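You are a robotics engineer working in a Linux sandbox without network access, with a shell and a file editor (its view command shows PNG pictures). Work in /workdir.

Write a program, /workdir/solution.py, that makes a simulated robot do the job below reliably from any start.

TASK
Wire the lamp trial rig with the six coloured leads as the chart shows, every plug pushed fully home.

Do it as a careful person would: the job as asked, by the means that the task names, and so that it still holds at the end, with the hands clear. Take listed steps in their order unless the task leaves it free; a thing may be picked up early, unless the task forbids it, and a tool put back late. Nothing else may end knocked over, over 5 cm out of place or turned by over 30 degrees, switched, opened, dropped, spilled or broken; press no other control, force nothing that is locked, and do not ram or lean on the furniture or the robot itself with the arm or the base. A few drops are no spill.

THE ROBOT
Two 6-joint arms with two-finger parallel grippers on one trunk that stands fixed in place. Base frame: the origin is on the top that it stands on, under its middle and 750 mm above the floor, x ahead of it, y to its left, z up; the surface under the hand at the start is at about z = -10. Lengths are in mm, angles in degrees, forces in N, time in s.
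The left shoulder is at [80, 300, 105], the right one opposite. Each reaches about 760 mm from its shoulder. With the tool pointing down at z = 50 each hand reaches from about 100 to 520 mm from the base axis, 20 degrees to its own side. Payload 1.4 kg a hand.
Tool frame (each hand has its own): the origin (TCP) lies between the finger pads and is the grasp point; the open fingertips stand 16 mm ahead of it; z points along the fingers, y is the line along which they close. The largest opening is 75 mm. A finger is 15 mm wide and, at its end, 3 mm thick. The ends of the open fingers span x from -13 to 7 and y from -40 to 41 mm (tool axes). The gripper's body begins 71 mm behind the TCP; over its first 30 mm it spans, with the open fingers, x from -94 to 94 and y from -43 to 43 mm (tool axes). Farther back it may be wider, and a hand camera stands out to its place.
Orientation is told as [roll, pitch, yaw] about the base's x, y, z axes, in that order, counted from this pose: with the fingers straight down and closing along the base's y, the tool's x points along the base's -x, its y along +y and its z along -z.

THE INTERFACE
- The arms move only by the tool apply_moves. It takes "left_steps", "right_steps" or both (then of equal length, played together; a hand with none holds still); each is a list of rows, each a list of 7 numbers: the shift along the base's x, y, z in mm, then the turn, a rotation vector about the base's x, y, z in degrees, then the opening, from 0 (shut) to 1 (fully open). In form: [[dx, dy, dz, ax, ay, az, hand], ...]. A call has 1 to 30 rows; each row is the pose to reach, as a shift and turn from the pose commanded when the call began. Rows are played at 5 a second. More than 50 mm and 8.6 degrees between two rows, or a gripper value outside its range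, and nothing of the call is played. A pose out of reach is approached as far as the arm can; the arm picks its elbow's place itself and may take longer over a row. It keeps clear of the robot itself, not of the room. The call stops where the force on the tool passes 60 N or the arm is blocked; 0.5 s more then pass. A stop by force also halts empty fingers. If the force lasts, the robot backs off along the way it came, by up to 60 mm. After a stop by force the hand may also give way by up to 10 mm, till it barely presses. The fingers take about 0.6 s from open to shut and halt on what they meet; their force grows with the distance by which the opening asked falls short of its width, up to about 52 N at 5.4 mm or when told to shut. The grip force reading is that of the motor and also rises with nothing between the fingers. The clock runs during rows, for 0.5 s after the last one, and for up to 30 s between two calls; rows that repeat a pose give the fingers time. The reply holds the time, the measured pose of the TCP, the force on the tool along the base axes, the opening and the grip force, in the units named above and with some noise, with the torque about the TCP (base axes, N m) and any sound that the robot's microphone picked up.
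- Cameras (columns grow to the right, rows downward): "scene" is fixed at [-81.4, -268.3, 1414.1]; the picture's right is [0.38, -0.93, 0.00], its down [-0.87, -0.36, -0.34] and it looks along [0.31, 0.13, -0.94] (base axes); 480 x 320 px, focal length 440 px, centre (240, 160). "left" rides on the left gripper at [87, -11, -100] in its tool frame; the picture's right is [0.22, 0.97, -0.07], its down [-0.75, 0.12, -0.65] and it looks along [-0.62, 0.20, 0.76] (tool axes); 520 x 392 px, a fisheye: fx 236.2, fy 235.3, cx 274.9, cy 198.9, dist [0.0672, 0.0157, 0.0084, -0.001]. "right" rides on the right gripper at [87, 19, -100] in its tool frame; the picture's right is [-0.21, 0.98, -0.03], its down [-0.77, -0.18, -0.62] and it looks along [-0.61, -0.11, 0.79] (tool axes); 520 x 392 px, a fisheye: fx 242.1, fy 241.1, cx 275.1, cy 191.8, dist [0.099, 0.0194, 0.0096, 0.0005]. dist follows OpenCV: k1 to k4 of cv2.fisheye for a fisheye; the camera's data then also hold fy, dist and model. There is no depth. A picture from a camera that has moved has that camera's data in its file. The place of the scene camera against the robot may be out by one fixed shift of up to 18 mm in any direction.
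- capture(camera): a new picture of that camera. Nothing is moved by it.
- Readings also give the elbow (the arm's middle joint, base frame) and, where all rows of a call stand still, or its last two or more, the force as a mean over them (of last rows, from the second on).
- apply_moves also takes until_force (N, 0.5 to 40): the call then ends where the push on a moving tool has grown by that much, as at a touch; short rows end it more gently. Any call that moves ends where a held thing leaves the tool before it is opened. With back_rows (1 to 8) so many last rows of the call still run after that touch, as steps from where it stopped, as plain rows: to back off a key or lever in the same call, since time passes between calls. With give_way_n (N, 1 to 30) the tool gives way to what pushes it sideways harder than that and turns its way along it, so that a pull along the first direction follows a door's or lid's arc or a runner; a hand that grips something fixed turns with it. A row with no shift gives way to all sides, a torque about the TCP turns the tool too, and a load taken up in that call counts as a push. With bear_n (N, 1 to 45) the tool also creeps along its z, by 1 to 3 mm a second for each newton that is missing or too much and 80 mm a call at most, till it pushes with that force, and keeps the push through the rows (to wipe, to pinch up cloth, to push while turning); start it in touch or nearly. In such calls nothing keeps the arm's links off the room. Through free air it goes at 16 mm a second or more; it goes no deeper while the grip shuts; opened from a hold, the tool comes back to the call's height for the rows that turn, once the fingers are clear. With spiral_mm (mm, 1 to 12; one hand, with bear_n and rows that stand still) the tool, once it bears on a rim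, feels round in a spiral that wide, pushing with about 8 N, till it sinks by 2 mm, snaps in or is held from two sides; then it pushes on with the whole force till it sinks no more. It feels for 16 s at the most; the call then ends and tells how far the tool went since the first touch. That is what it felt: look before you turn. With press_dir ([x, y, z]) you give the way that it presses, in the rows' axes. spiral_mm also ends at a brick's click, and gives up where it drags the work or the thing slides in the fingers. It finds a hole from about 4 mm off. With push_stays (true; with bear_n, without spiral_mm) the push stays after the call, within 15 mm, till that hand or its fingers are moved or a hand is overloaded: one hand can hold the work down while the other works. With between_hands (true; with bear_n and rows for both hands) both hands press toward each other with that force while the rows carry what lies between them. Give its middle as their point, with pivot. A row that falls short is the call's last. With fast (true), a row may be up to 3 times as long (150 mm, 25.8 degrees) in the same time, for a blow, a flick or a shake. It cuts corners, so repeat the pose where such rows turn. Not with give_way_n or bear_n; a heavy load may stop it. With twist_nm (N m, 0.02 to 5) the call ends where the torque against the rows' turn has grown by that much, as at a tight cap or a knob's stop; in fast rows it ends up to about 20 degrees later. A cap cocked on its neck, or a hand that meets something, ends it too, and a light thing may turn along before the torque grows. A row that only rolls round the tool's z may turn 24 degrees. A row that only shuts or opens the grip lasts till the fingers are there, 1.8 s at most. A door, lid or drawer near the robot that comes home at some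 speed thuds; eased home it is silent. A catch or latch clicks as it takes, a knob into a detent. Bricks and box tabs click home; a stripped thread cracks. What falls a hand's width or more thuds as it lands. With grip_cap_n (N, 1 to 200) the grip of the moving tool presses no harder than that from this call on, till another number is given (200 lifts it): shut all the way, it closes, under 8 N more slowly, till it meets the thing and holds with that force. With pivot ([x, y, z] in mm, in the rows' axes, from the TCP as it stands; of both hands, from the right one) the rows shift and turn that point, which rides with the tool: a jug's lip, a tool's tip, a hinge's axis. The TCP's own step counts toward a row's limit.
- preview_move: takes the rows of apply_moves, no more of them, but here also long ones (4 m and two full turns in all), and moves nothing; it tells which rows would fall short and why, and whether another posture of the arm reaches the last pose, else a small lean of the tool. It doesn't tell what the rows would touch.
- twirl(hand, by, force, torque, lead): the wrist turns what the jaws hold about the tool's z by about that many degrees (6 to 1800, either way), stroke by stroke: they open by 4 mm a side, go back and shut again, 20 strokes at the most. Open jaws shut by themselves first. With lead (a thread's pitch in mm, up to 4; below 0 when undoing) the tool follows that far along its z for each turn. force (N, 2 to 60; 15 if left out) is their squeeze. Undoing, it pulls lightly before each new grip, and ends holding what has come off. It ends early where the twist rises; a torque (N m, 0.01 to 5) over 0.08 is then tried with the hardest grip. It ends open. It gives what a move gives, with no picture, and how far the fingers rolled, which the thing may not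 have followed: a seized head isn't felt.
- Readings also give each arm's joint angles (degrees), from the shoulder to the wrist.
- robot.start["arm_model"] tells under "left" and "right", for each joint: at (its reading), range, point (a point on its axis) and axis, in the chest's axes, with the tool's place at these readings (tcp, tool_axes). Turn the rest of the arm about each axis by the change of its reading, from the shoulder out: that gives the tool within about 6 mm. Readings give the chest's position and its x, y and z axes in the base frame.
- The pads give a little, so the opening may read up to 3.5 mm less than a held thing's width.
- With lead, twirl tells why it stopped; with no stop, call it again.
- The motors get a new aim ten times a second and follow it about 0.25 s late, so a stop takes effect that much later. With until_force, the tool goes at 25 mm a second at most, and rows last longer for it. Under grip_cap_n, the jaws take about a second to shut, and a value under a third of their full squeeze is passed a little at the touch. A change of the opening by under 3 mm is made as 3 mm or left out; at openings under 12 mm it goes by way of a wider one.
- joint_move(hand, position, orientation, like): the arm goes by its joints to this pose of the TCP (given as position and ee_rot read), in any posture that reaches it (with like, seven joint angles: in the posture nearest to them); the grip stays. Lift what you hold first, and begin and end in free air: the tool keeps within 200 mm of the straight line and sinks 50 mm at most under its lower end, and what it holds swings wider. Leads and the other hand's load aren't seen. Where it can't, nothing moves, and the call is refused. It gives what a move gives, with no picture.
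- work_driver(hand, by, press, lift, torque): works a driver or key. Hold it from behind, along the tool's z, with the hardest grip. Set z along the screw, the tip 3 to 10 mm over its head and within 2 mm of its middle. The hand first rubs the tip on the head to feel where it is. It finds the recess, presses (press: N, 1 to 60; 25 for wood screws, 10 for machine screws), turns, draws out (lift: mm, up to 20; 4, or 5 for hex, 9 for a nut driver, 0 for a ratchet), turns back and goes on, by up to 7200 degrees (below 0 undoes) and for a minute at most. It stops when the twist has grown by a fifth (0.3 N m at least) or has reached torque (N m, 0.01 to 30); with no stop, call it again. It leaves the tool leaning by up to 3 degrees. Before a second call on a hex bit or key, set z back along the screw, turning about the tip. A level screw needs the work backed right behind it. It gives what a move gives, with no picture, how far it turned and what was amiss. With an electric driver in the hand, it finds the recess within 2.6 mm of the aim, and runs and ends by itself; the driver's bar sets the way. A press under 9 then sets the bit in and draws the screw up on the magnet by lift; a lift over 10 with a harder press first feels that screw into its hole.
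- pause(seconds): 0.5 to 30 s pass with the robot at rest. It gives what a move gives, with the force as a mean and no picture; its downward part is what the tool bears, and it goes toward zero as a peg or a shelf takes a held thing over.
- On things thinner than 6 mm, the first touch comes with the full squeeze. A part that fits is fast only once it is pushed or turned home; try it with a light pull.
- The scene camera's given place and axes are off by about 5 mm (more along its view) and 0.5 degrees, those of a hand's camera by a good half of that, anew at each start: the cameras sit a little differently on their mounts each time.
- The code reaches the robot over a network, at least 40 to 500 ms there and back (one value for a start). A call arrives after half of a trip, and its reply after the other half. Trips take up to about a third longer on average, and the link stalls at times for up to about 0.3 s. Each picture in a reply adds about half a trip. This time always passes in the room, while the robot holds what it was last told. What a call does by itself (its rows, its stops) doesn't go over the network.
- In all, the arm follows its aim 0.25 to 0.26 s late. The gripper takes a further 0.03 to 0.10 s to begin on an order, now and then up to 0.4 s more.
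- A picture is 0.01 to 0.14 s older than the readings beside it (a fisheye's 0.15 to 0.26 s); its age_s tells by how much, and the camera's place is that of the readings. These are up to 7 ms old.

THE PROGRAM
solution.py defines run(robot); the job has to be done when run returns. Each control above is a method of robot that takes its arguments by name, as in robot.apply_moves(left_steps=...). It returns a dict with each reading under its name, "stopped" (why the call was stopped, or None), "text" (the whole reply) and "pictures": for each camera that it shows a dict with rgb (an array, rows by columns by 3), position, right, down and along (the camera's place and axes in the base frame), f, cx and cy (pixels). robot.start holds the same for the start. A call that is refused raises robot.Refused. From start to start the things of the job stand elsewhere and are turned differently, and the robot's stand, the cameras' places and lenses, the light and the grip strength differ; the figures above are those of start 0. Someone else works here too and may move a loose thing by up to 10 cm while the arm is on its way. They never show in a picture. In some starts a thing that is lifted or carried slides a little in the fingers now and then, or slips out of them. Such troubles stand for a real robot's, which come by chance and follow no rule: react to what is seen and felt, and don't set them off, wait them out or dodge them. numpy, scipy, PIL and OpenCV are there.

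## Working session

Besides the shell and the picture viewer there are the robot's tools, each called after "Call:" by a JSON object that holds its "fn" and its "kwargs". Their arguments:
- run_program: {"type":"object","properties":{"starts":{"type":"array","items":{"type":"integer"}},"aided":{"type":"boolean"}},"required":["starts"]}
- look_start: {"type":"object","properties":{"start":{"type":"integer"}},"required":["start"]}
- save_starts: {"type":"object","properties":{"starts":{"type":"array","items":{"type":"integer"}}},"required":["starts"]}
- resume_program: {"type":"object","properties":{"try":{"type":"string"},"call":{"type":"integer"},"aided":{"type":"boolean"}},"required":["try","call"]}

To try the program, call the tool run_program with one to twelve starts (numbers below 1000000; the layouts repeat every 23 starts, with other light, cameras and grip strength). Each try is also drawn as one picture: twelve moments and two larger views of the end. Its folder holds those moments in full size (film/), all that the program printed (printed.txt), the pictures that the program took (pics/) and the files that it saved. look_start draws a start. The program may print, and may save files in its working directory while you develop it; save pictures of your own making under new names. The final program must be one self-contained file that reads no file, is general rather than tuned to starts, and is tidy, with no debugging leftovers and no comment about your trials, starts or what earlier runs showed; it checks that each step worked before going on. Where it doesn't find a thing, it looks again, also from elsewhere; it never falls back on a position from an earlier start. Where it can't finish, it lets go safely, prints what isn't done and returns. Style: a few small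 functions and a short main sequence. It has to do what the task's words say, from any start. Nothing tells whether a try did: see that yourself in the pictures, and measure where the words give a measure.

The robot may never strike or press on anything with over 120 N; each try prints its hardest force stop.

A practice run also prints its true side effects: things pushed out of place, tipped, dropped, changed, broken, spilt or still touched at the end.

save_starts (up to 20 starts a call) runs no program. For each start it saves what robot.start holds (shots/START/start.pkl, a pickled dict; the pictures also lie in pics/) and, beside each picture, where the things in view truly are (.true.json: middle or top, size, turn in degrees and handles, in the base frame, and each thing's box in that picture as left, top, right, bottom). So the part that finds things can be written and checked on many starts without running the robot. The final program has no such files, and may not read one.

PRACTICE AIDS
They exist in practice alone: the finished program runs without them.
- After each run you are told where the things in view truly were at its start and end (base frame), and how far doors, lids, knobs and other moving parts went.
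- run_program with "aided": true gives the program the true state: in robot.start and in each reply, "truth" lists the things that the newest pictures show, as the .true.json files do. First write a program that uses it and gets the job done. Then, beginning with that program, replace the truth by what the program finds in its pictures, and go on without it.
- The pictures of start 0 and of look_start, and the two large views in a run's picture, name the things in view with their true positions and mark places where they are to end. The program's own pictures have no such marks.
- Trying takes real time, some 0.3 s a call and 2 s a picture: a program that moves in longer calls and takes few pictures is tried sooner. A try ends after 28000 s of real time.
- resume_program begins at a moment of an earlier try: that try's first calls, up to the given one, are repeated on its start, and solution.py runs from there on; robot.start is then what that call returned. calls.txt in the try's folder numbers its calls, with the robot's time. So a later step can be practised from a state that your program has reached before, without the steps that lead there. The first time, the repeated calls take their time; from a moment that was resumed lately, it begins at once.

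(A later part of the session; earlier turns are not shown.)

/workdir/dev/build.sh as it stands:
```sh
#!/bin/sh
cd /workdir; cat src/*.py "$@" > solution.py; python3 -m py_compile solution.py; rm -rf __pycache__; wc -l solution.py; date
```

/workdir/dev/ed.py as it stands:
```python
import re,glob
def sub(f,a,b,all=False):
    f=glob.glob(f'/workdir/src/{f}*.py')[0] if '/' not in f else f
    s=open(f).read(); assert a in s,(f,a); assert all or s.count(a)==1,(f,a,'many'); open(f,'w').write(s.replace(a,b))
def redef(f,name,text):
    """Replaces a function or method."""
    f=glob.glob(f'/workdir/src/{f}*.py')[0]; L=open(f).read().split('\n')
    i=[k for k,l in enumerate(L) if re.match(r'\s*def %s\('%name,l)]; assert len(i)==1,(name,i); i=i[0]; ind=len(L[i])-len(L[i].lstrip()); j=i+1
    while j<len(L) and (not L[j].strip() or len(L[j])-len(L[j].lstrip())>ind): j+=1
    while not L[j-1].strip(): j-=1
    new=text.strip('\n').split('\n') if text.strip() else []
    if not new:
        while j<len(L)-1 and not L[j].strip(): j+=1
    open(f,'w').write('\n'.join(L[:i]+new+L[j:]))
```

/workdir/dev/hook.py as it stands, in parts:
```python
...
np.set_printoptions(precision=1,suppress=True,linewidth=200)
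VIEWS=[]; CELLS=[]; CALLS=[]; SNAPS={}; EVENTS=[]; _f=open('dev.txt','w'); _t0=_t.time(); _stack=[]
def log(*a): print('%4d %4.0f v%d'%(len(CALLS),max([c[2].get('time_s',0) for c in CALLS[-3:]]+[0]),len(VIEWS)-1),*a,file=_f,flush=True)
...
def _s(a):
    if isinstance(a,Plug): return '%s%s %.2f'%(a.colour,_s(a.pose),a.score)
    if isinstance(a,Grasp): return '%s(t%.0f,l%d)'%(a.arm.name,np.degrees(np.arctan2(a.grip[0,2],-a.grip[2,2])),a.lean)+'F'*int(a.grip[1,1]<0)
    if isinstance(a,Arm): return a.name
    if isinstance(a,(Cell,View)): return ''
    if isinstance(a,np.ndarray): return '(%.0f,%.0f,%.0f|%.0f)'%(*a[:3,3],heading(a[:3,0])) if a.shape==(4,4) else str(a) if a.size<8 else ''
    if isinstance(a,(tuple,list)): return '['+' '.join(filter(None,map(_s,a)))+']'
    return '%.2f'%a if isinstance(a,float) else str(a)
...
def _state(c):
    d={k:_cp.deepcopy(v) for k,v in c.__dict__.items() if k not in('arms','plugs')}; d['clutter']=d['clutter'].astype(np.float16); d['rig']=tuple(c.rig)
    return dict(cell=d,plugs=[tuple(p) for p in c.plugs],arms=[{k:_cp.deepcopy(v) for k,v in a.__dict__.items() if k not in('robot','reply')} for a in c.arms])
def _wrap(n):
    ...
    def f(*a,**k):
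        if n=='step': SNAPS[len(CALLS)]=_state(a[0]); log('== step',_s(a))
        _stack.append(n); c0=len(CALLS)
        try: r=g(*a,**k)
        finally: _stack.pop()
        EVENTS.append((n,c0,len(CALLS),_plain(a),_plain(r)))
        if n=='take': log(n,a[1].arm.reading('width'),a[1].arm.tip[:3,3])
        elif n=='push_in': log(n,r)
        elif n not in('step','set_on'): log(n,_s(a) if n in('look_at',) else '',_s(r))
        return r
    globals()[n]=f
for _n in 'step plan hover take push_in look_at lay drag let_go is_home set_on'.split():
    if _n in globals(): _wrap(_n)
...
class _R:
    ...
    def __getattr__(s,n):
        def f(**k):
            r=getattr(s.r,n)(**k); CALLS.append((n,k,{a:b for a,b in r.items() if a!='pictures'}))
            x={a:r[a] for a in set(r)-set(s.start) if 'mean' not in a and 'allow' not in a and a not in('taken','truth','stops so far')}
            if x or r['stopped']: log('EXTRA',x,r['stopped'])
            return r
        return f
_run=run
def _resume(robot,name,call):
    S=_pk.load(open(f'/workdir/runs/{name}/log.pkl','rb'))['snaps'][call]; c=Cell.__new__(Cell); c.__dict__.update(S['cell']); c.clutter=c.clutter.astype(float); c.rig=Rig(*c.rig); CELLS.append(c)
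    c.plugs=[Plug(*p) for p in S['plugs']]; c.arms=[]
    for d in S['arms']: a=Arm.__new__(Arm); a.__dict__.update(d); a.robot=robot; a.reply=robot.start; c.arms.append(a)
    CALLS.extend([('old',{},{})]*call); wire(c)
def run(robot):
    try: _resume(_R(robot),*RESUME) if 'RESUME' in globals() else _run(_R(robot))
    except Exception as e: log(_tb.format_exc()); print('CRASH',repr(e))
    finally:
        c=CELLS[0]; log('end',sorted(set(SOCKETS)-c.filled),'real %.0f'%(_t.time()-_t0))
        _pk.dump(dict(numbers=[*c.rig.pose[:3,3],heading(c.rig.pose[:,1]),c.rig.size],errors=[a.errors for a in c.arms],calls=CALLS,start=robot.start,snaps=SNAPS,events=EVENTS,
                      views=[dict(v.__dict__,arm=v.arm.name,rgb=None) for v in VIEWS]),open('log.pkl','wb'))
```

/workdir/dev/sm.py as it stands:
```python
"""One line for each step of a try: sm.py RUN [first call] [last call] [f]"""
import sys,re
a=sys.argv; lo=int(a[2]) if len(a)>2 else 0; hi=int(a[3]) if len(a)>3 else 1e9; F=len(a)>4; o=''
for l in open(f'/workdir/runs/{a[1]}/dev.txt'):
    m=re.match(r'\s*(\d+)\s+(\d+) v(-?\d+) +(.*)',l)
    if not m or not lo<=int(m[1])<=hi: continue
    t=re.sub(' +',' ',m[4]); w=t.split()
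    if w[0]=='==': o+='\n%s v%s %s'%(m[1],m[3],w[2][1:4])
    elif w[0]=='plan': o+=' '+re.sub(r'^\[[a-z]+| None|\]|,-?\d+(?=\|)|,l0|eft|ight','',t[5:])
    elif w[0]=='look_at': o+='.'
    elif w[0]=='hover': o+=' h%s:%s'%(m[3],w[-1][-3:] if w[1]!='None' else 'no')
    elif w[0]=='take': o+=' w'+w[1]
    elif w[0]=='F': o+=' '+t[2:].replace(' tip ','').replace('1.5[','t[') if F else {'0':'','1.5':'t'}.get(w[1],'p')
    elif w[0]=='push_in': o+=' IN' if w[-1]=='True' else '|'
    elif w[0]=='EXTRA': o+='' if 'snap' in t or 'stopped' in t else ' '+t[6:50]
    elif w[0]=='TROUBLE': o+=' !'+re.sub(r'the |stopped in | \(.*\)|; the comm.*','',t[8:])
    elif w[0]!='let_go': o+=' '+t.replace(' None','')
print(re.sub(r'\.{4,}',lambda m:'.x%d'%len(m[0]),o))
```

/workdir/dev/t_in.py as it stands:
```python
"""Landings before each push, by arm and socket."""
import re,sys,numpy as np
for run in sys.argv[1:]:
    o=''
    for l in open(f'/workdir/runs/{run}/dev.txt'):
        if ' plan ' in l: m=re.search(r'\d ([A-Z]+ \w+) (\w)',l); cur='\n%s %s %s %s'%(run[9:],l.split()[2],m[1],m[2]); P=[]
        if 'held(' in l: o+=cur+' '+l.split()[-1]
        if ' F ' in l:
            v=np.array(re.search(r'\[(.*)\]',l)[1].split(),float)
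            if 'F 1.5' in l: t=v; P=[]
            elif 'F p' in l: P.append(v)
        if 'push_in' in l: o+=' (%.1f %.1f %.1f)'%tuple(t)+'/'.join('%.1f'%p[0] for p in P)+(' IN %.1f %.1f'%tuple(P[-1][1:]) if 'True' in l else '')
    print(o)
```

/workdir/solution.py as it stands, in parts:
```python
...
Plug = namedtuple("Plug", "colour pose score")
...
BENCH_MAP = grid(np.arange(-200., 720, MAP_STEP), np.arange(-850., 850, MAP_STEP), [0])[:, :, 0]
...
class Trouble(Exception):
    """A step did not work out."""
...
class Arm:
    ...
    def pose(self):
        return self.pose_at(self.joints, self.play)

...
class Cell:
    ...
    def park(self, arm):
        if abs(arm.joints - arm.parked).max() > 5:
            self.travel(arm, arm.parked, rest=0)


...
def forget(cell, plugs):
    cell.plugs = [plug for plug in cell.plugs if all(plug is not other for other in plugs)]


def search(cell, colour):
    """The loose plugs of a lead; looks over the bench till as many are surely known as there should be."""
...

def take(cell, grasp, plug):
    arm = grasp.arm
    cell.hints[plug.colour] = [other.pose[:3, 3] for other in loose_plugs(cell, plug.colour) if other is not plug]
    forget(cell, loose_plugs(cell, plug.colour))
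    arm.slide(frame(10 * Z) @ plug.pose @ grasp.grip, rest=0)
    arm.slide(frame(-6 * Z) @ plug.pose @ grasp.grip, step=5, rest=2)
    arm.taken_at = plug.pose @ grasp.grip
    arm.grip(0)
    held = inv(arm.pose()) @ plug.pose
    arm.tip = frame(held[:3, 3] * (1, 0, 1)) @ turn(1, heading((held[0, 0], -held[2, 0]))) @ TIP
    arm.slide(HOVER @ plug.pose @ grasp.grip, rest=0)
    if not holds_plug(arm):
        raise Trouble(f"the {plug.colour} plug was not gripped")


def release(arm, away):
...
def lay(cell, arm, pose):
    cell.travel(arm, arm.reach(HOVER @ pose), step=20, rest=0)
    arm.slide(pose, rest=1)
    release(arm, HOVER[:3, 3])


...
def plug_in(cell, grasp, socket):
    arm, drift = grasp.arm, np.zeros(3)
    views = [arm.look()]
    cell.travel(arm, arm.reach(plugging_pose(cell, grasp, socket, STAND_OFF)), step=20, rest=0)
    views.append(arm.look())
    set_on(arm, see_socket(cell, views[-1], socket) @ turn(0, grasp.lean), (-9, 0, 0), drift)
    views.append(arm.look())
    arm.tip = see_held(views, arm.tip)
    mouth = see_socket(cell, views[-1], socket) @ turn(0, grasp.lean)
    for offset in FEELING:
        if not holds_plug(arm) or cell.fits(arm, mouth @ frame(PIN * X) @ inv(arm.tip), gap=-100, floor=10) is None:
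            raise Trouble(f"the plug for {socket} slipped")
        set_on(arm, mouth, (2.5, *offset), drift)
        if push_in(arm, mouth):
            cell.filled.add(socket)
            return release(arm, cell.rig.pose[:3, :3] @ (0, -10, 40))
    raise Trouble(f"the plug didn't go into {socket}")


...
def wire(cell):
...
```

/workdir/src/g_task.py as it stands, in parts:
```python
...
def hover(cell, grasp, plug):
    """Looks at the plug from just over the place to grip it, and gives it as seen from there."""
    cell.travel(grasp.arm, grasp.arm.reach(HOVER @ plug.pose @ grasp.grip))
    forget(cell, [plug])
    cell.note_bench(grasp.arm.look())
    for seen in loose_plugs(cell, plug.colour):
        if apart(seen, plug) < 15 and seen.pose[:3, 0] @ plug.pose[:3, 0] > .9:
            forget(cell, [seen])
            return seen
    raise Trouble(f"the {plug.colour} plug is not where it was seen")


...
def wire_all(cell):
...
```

```bash
cd /workdir && python3 - <<'E'
import sys; sys.path.insert(0,'dev')
from ed import *
sub('g','''            forget(cell, [seen])
''','')
sub('g','''        raise Trouble(f"the {plug.colour} plug was not gripped")
''','''        raise Trouble(f"the {plug.colour} plug was not gripped")
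    return plug
''')
sub('g','''    take(cell, grasp, plug)
    lay(cell, grasp.arm, place @ grasp.grip)
    cell.plugs.append(Plug(plug.colour, place, 0))
''','''    plug = take(cell, grasp, plug)
    lay(cell, grasp.arm, place @ grasp.grip)
    plug.pose[:] = place
''')
sub('g','''    take(cell, grasp, plug)
    arm, drift''','''    plug = take(cell, grasp, plug)
    arm, drift''')
sub('g','''            cell.filled.add(socket)
''','''            cell.filled.add(socket)
            forget(cell, [plug])
''')
h='dev/hook.py'
sub(h,"if k not in('arms','plugs')}; d['clutter']=d['clutter'].astype(np.float16);","if k not in('arms','plugs','views','contrast')}; d['clutter']=d['clutter'].astype(np.float16); d['views']=[(v.arm.name,v.joints,v.marks) for v in c.views];")
sub(h,"""        _stack.append(n); c0=len(CALLS)
        try: r=g(*a,**k)
""","""        if n in('plug_in','move_plug','drag_lead'): log('plan',n,_s(a[2]),_s(a[1]),_s(a[3]))
        _stack.append(n); c0=len(CALLS)
        try: r=g(*a,**k)
        except Trouble as e:
            if n=='step': log('TROUBLE',e)
            raise
""")
sub(h,"elif n not in('step','set_on'):","elif n not in('step','bring_tip','plug_in','move_plug','drag_lead'):")
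sub(h,"'step plan hover take push_in look_at lay drag let_go is_home set_on'","'step hover take push_in look_at lay plug_in move_plug drag_lead let_go bring_tip check_sockets'")
sub(h,"'set_on'","'bring_tip'",all=True)
sub(h,"*call); wire(c)","*call); c.contrast=0*BENCH_MAP\n    c.views=[type('V',(),dict(arm=c.arms[n=='right'],joints=j,marks=m)) for n,j,m in c.views]; wire_all(c)\n    for a in c.arms: c.park(a)")
sub(h,"""            r=getattr(s.r,n)(**k); CALLS""","""            r=getattr(s.r,n)(**k)
            if n=='preview_move':
                if _count_previews: CALLS.append((n,{},{'text':r['text']}))
                if '9 (row' in r['text']: log('refusal')
                return r
            CALLS""")
sub(h,"VIEWS=[];","_count_previews=True; VIEWS=[];")
sub('dev/sm.py',"re.sub(r'^\\[[a-z]+| None|\\]|,-?\\d+(?=\\|)|,l0|eft|ight','',t[5:])","re.sub(r'^plug_in [a-z]+|_plug [a-z]+|_lead |,-?\\d+(?=\\|)|,l0|eft|ight','',t[5:])")
sub('dev/sm.py',"    elif w[0]=='look_at'","    elif w[0]=='refusal': o+='~'\n    elif w[0].startswith('held') and not F: o+='' if max(map(abs,eval(t[4:])))<3 else ' '+t\n    elif w[0]=='look_at'")
sub('dev/t_in.py',"""if ' plan ' in l: m=re.search(r'\\d ([A-Z]+ \\w+) (\\w)',l); cur='\\n%s %s %s %s'%(run[9:],l.split()[2],m[1],m[2]); P=[]
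        if 'held(' in l: o+=cur+' '+l.split()[-1]""","""if ' plan plug_in' in l: o+='\\n%s %s '%(run[9:],l.split()[2])+' '.join(l.split()[-3:]); P=[]
        if 'held(' in l: o+=' '+l.split()[-1]""")
E
head -8 runs/020_start3/calls.txt | cut -c1-150; tail -2 runs/020_start3/calls.txt | cut -c1-150;  dev/build.sh dev/hook.py; python3 -m pyflakes solution.py 2>&1 | head
```

```text
1 7.9 s apply_moves
2 8.9 s joint_move
3 11.3 s apply_moves
4 12.3 s joint_move
5 12.6 s preview_move
6 12.9 s preview_move
7 13.1 s preview_move
8 13.4 s preview_move
503 158.2 s preview_move
504 158.6 s preview_move
1303 solution.py
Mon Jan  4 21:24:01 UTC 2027
python3.13: No module named pyflakes
```

Call:
{"fn": "run_program", "kwargs": {"starts": [1,6,15,22], "aided": true}}

```text
start 1: the program ran to its end; ended at 1825 s after 1174 calls; force stops 0; side effects: none; picture: runs/023_start1/film.png
truly, at the start (base frame, mm): brown rig lead middle [235.0, -29.0, 1.0]; brown lead plug middle [241.0, 116.0, 5.0], turned 170.0 degrees; brown lead plug middle [245.0, -173.0, 5.0], turned -7.0 degrees; black rig lead middle [113.0, -19.0, 2.0]; black lead plug middle [78.0, 112.0, 5.0], turned 34.0 degrees; black lead plug middle [91.0, -166.0, 5.0], turned 171.0 degrees; purple rig lead middle [140.0, 35.0, 1.0]; purple lead plug middle [108.0, 173.0, 5.0], turned 9.0 degrees; purple lead plug middle [159.0, -97.0, 5.0], turned -79.0 degrees; red rig lead middle [-24.0, -438.0, 1.0]; red lead plug middle [-44.0, -238.0, 5.0], turned -7.0 degrees; yellow rig lead middle [223.0, -493.0, 1.0]; yellow lead plug middle [180.0, -348.0, 5.0], turned -133.0 degrees; yellow lead plug middle [249.0, -646.0, 5.0], turned 4.0 degrees; white rig lead middle [209.0, -406.0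, 2.0]; white lead plug middle [292.0, -226.0, 5.0], turned 173.0 degrees
truly, at the end (base frame, mm): brown rig lead middle [231.0, 57.0, 25.0]; brown lead plug middle [308.0, 108.0, 40.0], turned 86.0 degrees; brown lead plug middle [306.0, 18.0, 40.0], turned -107.0 degrees; black rig lead middle [231.0, -108.0, 29.0]; black lead plug middle [305.0, -22.0, 40.0], turned -85.0 degrees; purple rig lead middle [233.0, -169.0, 31.0]; purple lead plug middle [304.0, -100.0, 40.0], turned -70.0 degrees; purple lead plug middle [302.0, -221.0, 41.0], turned -81.0 degrees; red rig lead middle [-24.0, -438.0, 1.0]; red lead plug middle [-44.0, -238.0, 5.0], turned -7.0 degrees; red lead plug middle [67.0, -612.0, 5.0], turned -142.0 degrees; yellow rig lead middle [223.0, -493.0, 1.0]; yellow lead plug middle [180.0, -348.0, 5.0], turned -131.0 degrees; yellow lead plug middle [249.0, -646.0, 5.0], turned 4.0 degrees; white rig lead middle [227.0, -493.0, 23.0]; white lead plug middle [301.0, -347.0, 40.0], turned -111.0 degrees
purple lead: the purple plug was not gripped
yellow lead: DRIVER 2 is out of reach
yellow lead: DRIVER 2 is out of reach
yellow lead: DRIVER 2 is out of reach
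yellow lead: DRIVER 2 is out of reach
red lead: DRIVER 1 is out of reach
red lead: DRIVER 1 is out of reach
red lead: DRIVER 1 is out of reach
red lead: DRIVER 1 is out of reach
yellow lead: DRIVER 2 is out of reach
yellow lead: DRIVER 2 is out of reach
yellow lead: DRIVER 2 is out of reach
yellow lead: DRIVER 2 is out of reach
red lead: DRIVER 1 is out of reach
red lead: DRIVER 1 is out of reach
red lead: DRIVER 1 is out of reach
red lead: DRIVER 1 is out of reach
yellow lead: DRIVER 2 is out of reach
yellow lead: DRIVER 2 is out of reach
yellow lead: DRIVER 2 is out of reach
yellow lead: DRIVER 2 is out of reach
red lead: DRIVER 1 is out of reach
red lead: DRIVER 1 is out of reach
red lead: DRIVER 1 is out of reach
red lead: DRIVER 1 is out of reach
Not done: no plug in COOL IN, DRIVER 1, DRIVER 2, WARM IN.

start 6: the program ran to its end; ended at 1017 s after 713 calls; force stops 0; side effects: none; picture: runs/023_start6/film.png
truly, at the start (base frame, mm): brown rig lead middle [208.0, -37.0, -4.0]; brown lead plug middle [148.0, 87.0, 0.0], turned 7.0 degrees; brown lead plug middle [327.0, -93.0, 0.0], turned -91.0 degrees; black rig lead middle [122.0, -17.0, -4.0]; black lead plug middle [57.0, 125.0, 0.0], turned 29.0 degrees; black lead plug middle [187.0, -159.0, 0.0], turned -168.0 degrees; purple rig lead middle [174.0, -69.0, -4.0]; purple lead plug middle [111.0, 59.0, 0.0], turned 20.0 degrees; purple lead plug middle [280.0, -152.0, 0.0], turned -106.0 degrees; red rig lead middle [405.0, -415.0, -4.0]; red lead plug middle [256.0, -309.0, 0.0], turned 81.0 degrees; red lead plug middle [437.0, -594.0, 0.0], turned 179.0 degrees; yellow rig lead middle [553.0, -382.0, -4.0]; yellow lead plug middle [445.0, -270.0, 0.0], turned -134.0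 degrees; yellow lead plug middle [659.0, -495.0, 0.0], turned 49.0 degrees; white rig lead middle [544.0, -439.0, -4.0]
truly, at the end (base frame, mm): brown rig lead middle [197.0, 38.0, 25.0]; brown lead plug middle [227.0, 126.0, 36.0], turned -47.0 degrees; brown lead plug middle [282.0, 55.0, 36.0], turned -53.0 degrees; black rig lead middle [298.0, -90.0, 28.0]; black lead plug middle [307.0, 23.0, 36.0], turned -47.0 degrees; black lead plug middle [404.0, -100.0, 36.0], turned -52.0 degrees; purple rig lead middle [336.0, -135.0, 24.0]; purple lead plug middle [355.0, -38.0, 36.0], turned -49.0 degrees; purple lead plug middle [430.0, -133.0, 36.0], turned -52.0 degrees; red rig lead middle [504.0, -319.0, 25.0]; red lead plug middle [458.0, -170.0, 36.0], turned -50.0 degrees; red lead plug middle [633.0, -391.0, 36.0], turned 131.0 degrees; yellow rig lead middle [486.0, -317.0, 26.0]; yellow lead plug middle [484.0, -201.0, 36.0], turned -50.0 degrees; yellow lead plug middle [576.0, -319.0, 36.0], turned -118.0 degrees; white rig lead middle [538.0, -393.0, 19.0]
white lead: AMBER IN is out of reach
white lead: AMBER IN is out of reach
white lead: AMBER IN is out of reach
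white lead: AMBER IN is out of reach
red lead: COOL IN is out of reach
All twelve plugs are home.

start 15: the program ran to its end; ended at 1669 s after 1020 calls; force stops 0; side effects: none; picture: runs/023_start15/film.png
truly, at the start (base frame, mm): brown rig lead middle [317.0, 131.0, -3.0]; brown lead plug middle [327.0, 274.0, 1.0], turned -171.0 degrees; brown lead plug middle [308.0, -14.0, 1.0], turned 1.0 degrees; black rig lead middle [131.0, 113.0, -3.0]; black lead plug middle [128.0, 264.0, 1.0], turned 21.0 degrees; black lead plug middle [135.0, -36.0, 1.0], turned -152.0 degrees; purple rig lead middle [260.0, 182.0, -3.0]; purple lead plug middle [276.0, 327.0, 1.0], turned 161.0 degrees; purple lead plug middle [277.0, 38.0, 1.0], turned 8.0 degrees; red rig lead middle [243.0, -412.0, -3.0]; red lead plug middle [204.0, -215.0, 1.0], turned 3.0 degrees; red lead plug middle [323.0, -595.0, 1.0], turned -160.0 degrees; yellow rig lead middle [390.0, -305.0, -3.0]; yellow lead plug middle [367.0, -151.0, 1.0], turned -166.0 degrees; yellow lead plug middle [384.0, -456.0, 1.0], turned -24.0 degrees; white rig lead middle [291.0, -283.0, -3.0]
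truly, at the end (base frame, mm): brown rig lead middle [325.0, 228.0, 23.0]; brown lead plug middle [401.0, 282.0, 37.0], turned -86.0 degrees; brown lead plug middle [404.0, 193.0, 37.0], turned 102.0 degrees; black rig lead middle [333.0, 66.0, 28.0]; black lead plug middle [406.0, 151.0, 37.0], turned -87.0 degrees; black lead plug middle [413.0, -4.0, 37.0], turned -94.0 degrees; purple rig lead middle [338.0, 6.0, 24.0]; purple lead plug middle [410.0, 74.0, 37.0], turned -66.0 degrees; purple lead plug middle [415.0, -45.0, 37.0], turned -92.0 degrees; red rig lead middle [346.0, -236.0, 15.0]; red lead plug middle [418.0, -93.0, 37.0], turned -83.0 degrees; red lead plug middle [431.0, -375.0, 37.0], turned -91.0 degrees; yellow rig lead middle [349.0, -219.0, 18.0]; yellow lead plug middle [419.0, -134.0, 37.0], turned 83.0 degrees; yellow lead plug middle [426.0, -283.0, 37.0], turned -97.0 degrees; white rig lead middle [356.0, -318.0, 21.0]
brown lead: the plug didn't go into SURGE IN
black lead: the black plug is not where it was seen
black lead: the plug doesn't follow the hand
red lead: the red plug is not where it was seen
red lead: the plug doesn't follow the hand
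All twelve plugs are home.

start 22: the program ran to its end; ended at 4312 s after 2775 calls; force stops 0; side effects: none; picture: runs/023_start22/film.png
truly, at the start (base frame, mm): brown rig lead middle [255.0, 407.0, -3.0]; brown lead plug middle [307.0, 538.0, 1.0], turned 150.0 degrees; brown lead plug middle [280.0, 278.0, 1.0], turned 31.0 degrees; black rig lead middle [186.0, 382.0, -1.0]; black lead plug middle [151.0, 529.0, 1.0], turned 179.0 degrees; black lead plug middle [254.0, 244.0, 1.0], turned 32.0 degrees; purple rig lead middle [209.0, 294.0, -3.0]; purple lead plug middle [203.0, 439.0, 1.0], turned 177.0 degrees; purple lead plug middle [254.0, 159.0, 1.0], turned 30.0 degrees; red rig lead middle [104.0, -33.0, -3.0]; red lead plug middle [167.0, 150.0, 1.0], turned 165.0 degrees; red lead plug middle [122.0, -230.0, 1.0], turned 18.0 degrees; yellow rig lead middle [281.0, -87.0, -3.0]; yellow lead plug middle [303.0, 62.0, 1.0], turned -24.0 degrees; yellow lead plug middle [340.0, -214.0, 1.0], turned -124.0 degrees; white rig lead middle [199.0, -143.0, -3.0]
truly, at the end (base frame, mm): brown rig lead middle [291.0, 413.0, 18.0]; brown lead plug middle [363.0, 468.0, 37.0], turned 91.0 degrees; brown lead plug middle [368.0, 379.0, 37.0], turned -92.0 degrees; black rig lead middle [319.0, 173.0, 34.0]; black lead plug middle [299.0, 261.0, 1.0], turned -61.0 degrees; black lead plug middle [376.0, 180.0, 37.0], turned -84.0 degrees; purple rig lead middle [337.0, 136.0, 28.0]; purple lead plug middle [360.0, 164.0, 1.0], turned -129.0 degrees; purple lead plug middle [381.0, 140.0, 37.0], turned -108.0 degrees; red rig lead middle [352.0, -14.0, 36.0]; red lead plug middle [383.0, 95.0, 37.0], turned -91.0 degrees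; red lead plug middle [399.0, -187.0, 37.0], turned 89.0 degrees; yellow rig lead middle [317.0, -34.0, 18.0]; yellow lead plug middle [386.0, 53.0, 38.0], turned -114.0 degrees; yellow lead plug middle [395.0, -96.0, 37.0], turned -91.0 degrees; white rig lead middle [320.0, -138.0, 20.0]
black lead: the black plug is not where it was seen
black lead: the black plug is not where it was seen
red lead: the red plug is not where it was seen
red lead: the plug doesn't follow the hand
red lead: the red plug is not where it was seen
red lead: the red plug is not where it was seen
red lead: the red plug is not where it was seen
red lead: the red plug is not where it was seen
purple lead: the purple plug is not where it was seen
black lead: the black plug is not where it was seen
black lead: the black plug is not where it was seen
black lead: the black plug is not where it was seen
black lead: the lead was not gripped
purple lead: the plug doesn't follow the hand
purple lead: the purple plug is not where it was seen
purple lead: the plug doesn't follow the hand
purple lead: the plug doesn't follow the hand
purple lead: the purple plug is not where it was seen
purple lead: the purple plug is not where it was seen
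purple lead: the plug doesn't follow the hand
purple lead: the plug doesn't follow the hand
purple lead: the plug doesn't follow the hand
black lead: the plug doesn't follow the hand
black lead: the black plug is not where it was seen
black lead: the plug doesn't follow the hand
black lead: the black plug is not where it was seen
black lead: the black plug is not where it was seen
black lead: the plug doesn't follow the hand
black lead: the black plug is not where it was seen
black lead: the black plug is not where it was seen
Not done: no plug in DUSK OUT, SURGE OUT.
```

```bash
cd /workdir; for s in 1 6 15 22; do python3 dev/sm.py 023_start$s; done
```

```text
52 v23 bro (238,123|84) 1.00 r(t40) SUPPLY OUT h24:.94 w11.9tttttpppp IN
75 v27 bro.~ (229,-107|-86) 0.90 l(t40) SURGE IN h29:.94 w11.9ttttpppppp IN
106 v32 pur~~~~~~~ move(102,173|100) 0.99 l(t20)F (189,172|26) h33:.98 w12.4 lay
135 v33 pur.. (188,180|37) 0.98 r(t35) DUSK OUT h36:.97 w12.0ttpppp IN
168 v39 pur.~~...~ move(110,-167|-98) 0.95 r(t20)F (213,-161|-7) h42:.95 !purple plug was not gripped {'right hand out of reach, approached as far
195 v42 pur.~.~~~~~~~~~~ drag(154,-84|0) r(t0) (185,-19|0) lay
240 v44 pur~~~...~~~ move(100,-100|-129) 0.96 r(t-0)F (215,-158|-24) h47:.93 w11.9 lay
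272 v47 pur.~~~~~~~~~~~~~~~~~~~~~~~~~~~~ move(195,-174|-57) 0.97 r(t20)F (239,-141|-5) h49:.98 w12.2 lay
326 v49 pur.~~~~~~~~~~~~~~~~~~~~~ move(230,-161|-30) 0.97 r(t35)F (230,-116|10) h51:.98 w12.4 lay
366 v51 pur.~~~~~~~~~~~ move(231,-126|-2) 0.98 r(t20)F (251,-167|-25) h53:.99 w11.9 lay
395 v53 pur.~~~~~~~~~~~~~~~~~~~~~~~~~~~~~~~~ move(249,-173|-12) 0.98 r(t35)F (231,-44|12) h55:.98 w12.4 lay
447 v55 pur.~~~~~~~~~~~~~~~~~~~~~~~~~~~~~~~~~ move(237,-53|6) 0.90 r(t20)F (246,-117|-3) h57:.94 w12.0 lay
499 v57 pur.~~ (246,-123|9) 0.98 r(t29) DRIVER DIM h59:.99 w11.9tttpppppp IN
525 v62 bla.~.x5~.x17 (75,109|127) 0.93 r(t35) SURGE OUT h79:.90 w11.9tttpppp IN
606 v82 bla.~.x5~.x18 drag(126,-88|60) l(t-0)F (148,-17|60) lay
683 v98 bla.~~~~~ (84,-117|-111) 0.90 l(t35,l-20) DRIVER IN h100:.88 w11.9ttttpppp IN
714 v103 yel !DRIVER 2 is out of reach
714 v103 yel.. !DRIVER 2 is out of reach
721 v105 yel.. !DRIVER 2 is out of reach
727 v107 yel.. !DRIVER 2 is out of reach
733 v109 whi~~~ (197,-591|-83) 0.97 r(t35) AMBER IN h110:.92 w11.8ttpppp IN
757 v113 whi..~~~ (273,-295|80) 0.94 r(t29,l20) DRIVER 3 h116:.99 w12.1ttpppppppppppppppppp|ttttpppppppppppppppppp|ttpppp|tttpppppppppp IN
819 v122 red !DRIVER 1 is out of reach
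819 v122 red.x19 !DRIVER 1 is out of reach
861 v135 red.x12 !DRIVER 1 is out of reach
882 v142 red.x15~. !DRIVER 1 is out of reach check_sockets
926 v156 yel !DRIVER 2 is out of reach
926 v156 yel.. !DRIVER 2 is out of reach
933 v158 yel.. !DRIVER 2 is out of reach
939 v160 yel.. !DRIVER 2 is out of reach
945 v162 red.x12 !DRIVER 1 is out of reach
966 v169 red.x12 !DRIVER 1 is out of reach
988 v176 red.x12 !DRIVER 1 is out of reach
1010 v183 red.x12 !DRIVER 1 is out of reach check_sockets
1040 v193 yel !DRIVER 2 is out of reach
1040 v193 yel.. !DRIVER 2 is out of reach
1047 v195 yel.. !DRIVER 2 is out of reach
1053 v197 yel.. !DRIVER 2 is out of reach
1059 v199 red.x12 !DRIVER 1 is out of reach
1080 v206 red.x12 !DRIVER 1 is out of reach
1102 v213 red.x12 !DRIVER 1 is out of reach
1124 v220 red.x13~~..~.x4 !DRIVER 1 is out of reach check_sockets end ['COOL IN', 'DRIVER 1', 'DRIVER 2', 'WARM IN'] real 2068

104 v47 bro (159,91|99) 0.99 r(t40) SUPPLY OUT h48:.94 w12.6ttpppp IN
122 v51 bro.~~~ (327,-87|-28) 0.99 r(t35) SURGE IN h53:.95 w12.6tttpppp IN
149 v56 pur (121,62|112) 1.00 r(t35) DUSK OUT h57:.94 w12.6ttttpppp IN
171 v60 pur. (328,-205|-11) 0.99 r(t35) DRIVER DIM h62:.94 w12.6ttpppp|tttpppp IN
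200 v66 bla (68,128|114) 0.93 r(t35) SURGE OUT h67:.90 w12.6ttpppp IN
223 v70 bla.~ move(204,-214|-68) 0.90 r(t0) (273,-146|-3) h72:.95 w12.6 lay
253 v72 bla. (272,-160|-21) 0.92 r(t35) DRIVER IN h74:.90 w12.6ttpppp IN
276 v77 yel move(460,-262|139) 0.98 r(t-0)F (402,-243|76) h78:.94 w12.6 lay
299 v78 yel..~~~ (592,-436|-14) 0.96 r(t35) WARM IN h80:.94 w12.6ttpppp IN
328 v83 yel. (391,-242|99) 0.99 r(t35) DRIVER 2 h85:.95 w12.6ttpppp IN
351 v88 whi move(424,-303|175) 0.87 r(t-0)F (438,-254|69) h89:.91 w12.6 lay
372 v89 whi.x5~~~~~~~~~ !AMBER IN is out of reach
396 v93 whi.x6~~~~~~~~~ !AMBER IN is out of reach
423 v98 whi.x5~~~~~~~~~ !AMBER IN is out of reach
447 v102 whi.x6~~~~~~~~~ !AMBER IN is out of reach
474 v107 red~~~~~~~~ !COOL IN is out of reach
485 v107 red.. (456,-585|-91) 0.98 r(t40,l-20) COOL IN h110:.94 w12.6tttttpppp|ttpppppp IN
524 v114 red. move(269,-302|155) 0.99 r(t20)F (367,-211|71) h116:.99 w12.6 lay
547 v116 red.~~~~~~~~ move(353,-212|104) 0.98 r(t-0)F (397,-211|83) h118:.95 w12.6 lay
581 v118 red. (394,-210|86) 0.98 r(t35) DRIVER 1 h120:.94 w12.6ttttpppp IN check_sockets
616 v126 whi (435,-250|94) 0.99 r(t35) DRIVER 3 h127:.72 w12.6tt held(0.2,2.0,5)ttpppp|t held(0.2,1.6,4)ttpppp IN
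645 v131 whi.x5 drag(560,-528|120) r(t-35)F (469,-441|120) lay
670 v135 whi.. (496,-507|-45) 0.92 r(t40,l-40) AMBER IN h137:.91 w12.6ttttttpppp|ttttpppppp IN check_sockets end [] real 1410

52 v23 bro (301,-15|-87) 0.98 l(t35) SURGE IN h24:.96 w12.7ttttpppp|ttpppp|ttpppp|ttpppp|ttpppp| !plug didn't go into SURGE IN lay
99 v31 bro.. (297,-9|-87) 0.99 l(t40) SURGE IN h34:.94 w12.7tttttpppppppppp IN
133 v37 bro. (311,346|52) 0.99 l(t40) SUPPLY OUT h39:.93 w12.6tttpppppppp IN
158 v42 pur (268,328|71) 0.97 l(t35) DUSK OUT h43:.96 w12.8ttpppppppp IN
184 v46 pur.~~ (262,-46|-50) 0.96 l(t35) DRIVER DIM h48:.95 w12.6ttpppppppp IN
215 v51 bla~~~ (135,-33|-56) 0.88 l(t35) DRIVER IN h52:.91 w12.7ttpppppppp IN
243 v55 bla..~~~~ move(167,172|135) 0.82 l(t20)F (284,165|35) h57:.91 w12.7 lay
268 v57 bla.x13~~~~~~.x15~~~~~~~~~~~~~~~~~~~~~~~~~~~~~~~~~~~~~~~~~~~~~~~~~~~~~~~~~~~~~~~~~~~~~~~~~~~~~~~~~~~~~~~~~~~~~~~~~~~~~~~~~ move(269,184|-116) 0.70 l(t-0)F (306,122|52) !black plug is not where it was seen
481 v82 bla. (271,183|66) 0.82 l(t29) SURGE OUT h84:.84 w12.7tttttpppppppppppppppppp|tttttpppp|t !plug doesn't follow hand lay
529 v88 bla..~~.~~ drag(248,116|90) l(t-0)F (234,47|90) lay
575 v91 bla.~~ move(233,130|65) 0.80 l(t0) (290,87|32) h93:.92 w12.8 lay
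606 v93 bla. (281,111|35) 0.89 l(t35) SURGE OUT h95:.88 w12.8tttttpppp|tttpppp|ttpppp|tttpppppppp IN
651 v101 yel move(360,-150|106) 0.99 l(t-35)F (310,-131|95) h102:.91 w12.8 lay
681 v102 yel.. (311,-132|95) 0.97 r(t35) DRIVER 2 h105:.94 w12.7ttpppppppp IN
710 v108 yel. (346,-379|-85) 0.90 r(t35) WARM IN h110:.94 w12.7ttttpppp|tttpppp|ttpppppppp IN
749 v115 whi (267,-76|88) 0.96 r(t35) DRIVER 3 h116:.92 w12.8ttpppppppp IN
772 v119 whi. (293,-501|-41) 0.80 r(t35) AMBER IN h121:.81 w12.7ttpppppppp IN
798 v124 red (197,-211|93) 0.97 r(t35) DRIVER 1 !red plug is not where it was seen
808 v125 red... drag(256,-316|120) r(t-0)F (307,-368|120) lay
859 v128 red..~ move(259,-313|135) 0.95 r(t-0)F (260,-265|80) h131:.93 w12.7 lay
897 v131 red.. (248,-264|93) 0.95 r(t35) DRIVER 1 h134:.94 w12.7ttttpppp|tttpppppppp IN
936 v138 red.x4 (353,-427|-84) 0.81 r(t35) COOL IN h143:.94 w12.8tt !plug doesn't follow hand lay
969 v145 red. (351,-429|-76) 0.98 r(t40) COOL IN h147:.67 w13.0ttttpppp|ttpppp|ttpppppppp IN check_sockets end [] real 1984

52 v23 bro (300,539|61) 0.99 l(t40) SUPPLY OUT h24:.93 w12.5tttpppp IN
72 v27 bro. (249,269|-71) 0.97 l(t35) SURGE IN h29:.95 w12.5ttpppp|tttttpppp IN
103 v33 pur (196,440|88) 0.99 l(t35) DUSK OUT h34:.96 w12.7tttpppp IN
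124 v37 pur.~~ (158,98|-114) 0.98 l(t35) DRIVER DIM h39:.96 w12.7ttttpppp IN
151 v42 bla (145,530|90) 0.93 l(t35) SURGE OUT !black plug is not where it was seen
157 v43 bla.x19 (183,431|104) 0.92 l(t40) SURGE OUT h62:.83 w12.7tttpppppp IN
241 v65 bla.x18 (286,91|-80) 0.69 l(t35) DRIVER IN !black plug is not where it was seen
301 v82 bla.x22~~~ drag(284,262|60) l(t0) (282,346|60) lay
396 v102 bla.x20 (279,169|-82) 0.73 l(t35) DRIVER IN h122:.63 w13.3t held(0.8,-0.1,-4)ttpppp IN
481 v125 yel~ (296,63|65) 0.99 r(t35) DRIVER 2 h126:.96 w12.7ttttttpppp IN
509 v129 yel.~~~ (294,-183|-58) 0.83 r(t35) WARM IN h131:.94 w12.7tttttpppp IN
538 v134 whi~~~ (148,55|125) 0.96 r(t35) DRIVER 3 h135:.94 w12.5tt held(1.0,1.2,-5)ttpppp|ttttpppp IN
570 v139 whi. (258,-292|-71) 0.93 r(t35) AMBER IN h141:.89 w12.7tttpppp IN
594 v144 red~~~ move(166,-134|-143) 0.98 r(t-0)F (234,-170|-32) !red plug is not where it was seen
623 v145 red.x18~~~~~.x10~~.~~~~~ drag(244,-110|45) r(t0) (297,-59|45) lay
747 v168 red.x6~~~~~~ move(325,212|176) 0.88 l(t-35)F (228,234|106) h175:.77 w12.7 lay
793 v175 red.. move(289,245|135) 0.90 l(t-0)F (217,174|126) h178:.87 w12.7 {'heard': 'pop'} None lay
830 v178 red..~~~ (286,284|75) 0.94 l(t35) DRIVER 1 h181:.79 w12.5t !plug doesn't follow hand lay
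857 v183 red. {'heard': 'pop'} None.. drag(340,118|75) l(t-0)F (323,33|75) lay
898 v186 red..~~~ (269,226|57) 0.81 l(t35) DRIVER 1 !red plug is not where it was seen
913 v189 red.x9~.x17 (273,226|70) 0.68 l(t40) DRIVER 1 !red plug is not where it was seen
988 v210 red.x14~.x15~~~~~~ move(272,226|60) 0.76 l(t-0)F (229,164|62) h233:.93 w12.7 lay
1096 v233 red.. (230,203|68) 0.93 l(t29) DRIVER 1 !red plug is not where it was seen
1113 v236 red.x9~.x18 (235,207|88) 0.71 r(t40) DRIVER 1 !red plug is not where it was seen
1194 v258 red.x9~...~~~ move(232,203|74) 0.87 l(t20) (299,240|58) h271:.62 w12.7 lay
1270 v271 red.. (292,239|33) 0.90 l(t35) DRIVER 1 h274:.86 w12.5ttttpppp|ttpppppp IN
1309 v278 red.~~~~~~ (268,-147|-126) 0.96 l(t35,l-20) COOL IN h280:.96 w12.5tt held(1.2,-0.7,-3)tpp IN check_sockets
1347 v286 pur (274,255|52) 0.82 l(t35) DUSK OUT !purple plug is not where it was seen
1353 v287 pur..~~~~. move(274,61|178) 0.94 l(t-0)F (304,169|51) h291:.96 w12.5 lay
1388 v291 pur.~~~~~~ move(292,154|80) 0.96 l(t20)F (314,203|53) h293:.98 w12.5 lay
1419 v293 pur.~~~~~~~~ move(302,165|66) 0.95 l(t-0)F (283,136|35) h295:.98 w12.5 lay
1450 v295 pur.~~~~~~~ move(276,133|64) 0.95 l(t-0)F (288,160|37) h297:.98 w12.7 lay
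1482 v297 pur.~~~~~~~~ move(282,143|54) 0.97 l(t20)F (314,155|28) h299:.94 w12.7 lay
1513 v299 pur.~~~~~~~ move(285,139|67) 0.92 l(t20)F (297,199|42) h301:.92 w12.7 lay
1545 v301 pur.~~~~~~~ move(295,162|53) 0.90 l(t20)F (297,190|32) h303:.95 w12.7 lay
1575 v303 pur.~~~~~~~ move(302,169|50) 0.87 l(t20)F (315,184|34) h305:.92 w12.7 lay
1605 v305 pur.~~~~~~ move(310,168|39) 0.86 l(t35)F (310,192|27) h307:.86 w12.7 lay
1634 v307 pur.~~~~~~ move(316,171|33) 0.85 l(t35)F (280,153|15) h309:.86 w11.4 lay
1662 v309 pur.~~~~~~~~~~~~~~~~~~ move(286,151|44) 0.88 l(t20)F (314,203|58) h311:.92 w12.7 lay
1705 v311 pur.~~~~~~ move(299,175|53) 0.88 l(t20)F (296,188|33) h313:.93 w12.7 lay
1734 v313 pur.~~~~~~ move(298,177|54) 0.88 l(t-0)F (290,185|50) h315:.91 w12.7 lay
1763 v315 bla.x18 move(182,-413|-74) 0.64 r(t0) (255,-264|-72) !black plug is not where it was seen
1830 v332 bla.x18 move(236,-451|-58) 0.63 r(t0) (237,-264|-54) !black plug is not where it was seen
1899 v350 bla.~.x5~.x15~~~ move(231,348|-21) 0.67 l(t0) (231,277|-68) !black plug is not where it was seen
1986 v371 bla.x19 drag(372,680|60) l(t20) (281,646|60) !lead was not gripped check_sockets
2071 v392 pur (291,171|74) 0.93 l(t29) DUSK OUT h393:.80 w12.7t !plug doesn't follow hand lay
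2090 v395 pur... (277,175|61) 0.81 l(t40) DUSK OUT !purple plug is not where it was seen
2106 v399 pur.~~~~~ move(275,175|48) 0.88 l(t20) (297,79|8) h401:.75 w12.7 lay
2137 v401 pur.~~ move(269,96|66) 0.90 l(t0) (265,151|7) h403:.93 w12.5 lay
2166 v403 pur. (276,139|15) 0.89 l(t35) DUSK OUT h405:.77 w12.5t !plug doesn't follow hand lay
2188 v407 pur. (280,172|31) 0.88 l(t40) DUSK OUT h409:.78 w12.7t !plug doesn't follow hand lay
2210 v411 pur.~~~ move(295,185|27) 0.81 l(t20) (289,107|-33) h413:.85 w12.7 lay
2237 v413 pur. (267,125|31) 0.89 l(t35) DUSK OUT !purple plug is not where it was seen
2246 v415 pur. (268,124|32) 0.87 l(t40) DUSK OUT !purple plug is not where it was seen
2256 v417 pur.~~ move(269,125|33) 0.88 l(t-0)F (285,172|33) h419:.85 w12.5 lay
2287 v419 pur. (292,149|2) 0.89 l(t35) DUSK OUT h421:.79 w12.7t !plug doesn't follow hand lay
2308 v423 pur. (295,176|16) 0.82 l(t40) DUSK OUT h425:.76 w12.5t !plug doesn't follow hand lay
2331 v427 pur.~ move(303,189|16) 0.86 l(t20) (294,98|-62) h429:.87 w12.7 lay
2356 v429 pur. (287,123|-15) 0.91 l(t35) DUSK OUT h431:.88 w12.5t !plug doesn't follow hand lay
2378 v433 bla move(332,163|115) 0.90 l(t-35)F (300,214|80) h434:.84 w13.5 lay
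2396 v434 bla.. move(279,142|137) 0.83 l(t-0)F (310,250|61) h437:.89 w12.7 lay
2422 v437 bla.~~~~~~~~ move(305,219|78) 0.87 l(t-0)F (300,287|74) h439:.85 w12.7 lay
2454 v439 bla. (298,237|77) 0.82 l(t35) SURGE OUT h441:.80 w12.5t !plug doesn't follow hand lay
2476 v443 bla.. (284,245|47) 0.81 l(t40) SURGE OUT !black plug is not where it was seen
2489 v446 bla.~ move(286,247|45) 0.84 l(t20) (299,138|-50) h448:.82 w12.7 lay
2516 v448 bla.x19 (244,189|36) 0.77 l(t35) SURGE OUT h467:.81 w12.7t !plug doesn't follow hand lay
2595 v469 bla. (238,213|49) 0.83 l(t40) SURGE OUT !black plug is not where it was seen
2605 v471 bla.~ move(237,213|51) 0.84 l(t-0)F (299,230|56) h473:.76 w12.7 lay
2637 v473 bla.. (298,235|21) 0.82 l(t35) SURGE OUT !black plug is not where it was seen
2649 v476 bla. (298,235|22) 0.85 l(t40) SURGE OUT h478:.77 w13.0t !plug doesn't follow hand lay
2671 v480 bla. move(290,241|17) 0.83 l(t20) (300,289|66) h482:.86 w12.5 lay
2695 v482 bla.x19 (293,260|32) 0.80 l(t35) SURGE OUT !black plug is not where it was seen
2758 v500 bla. (293,260|29) 0.81 l(t40) SURGE OUT !black plug is not where it was seen check_sockets end ['DUSK OUT', 'SURGE OUT'] real 5482
```

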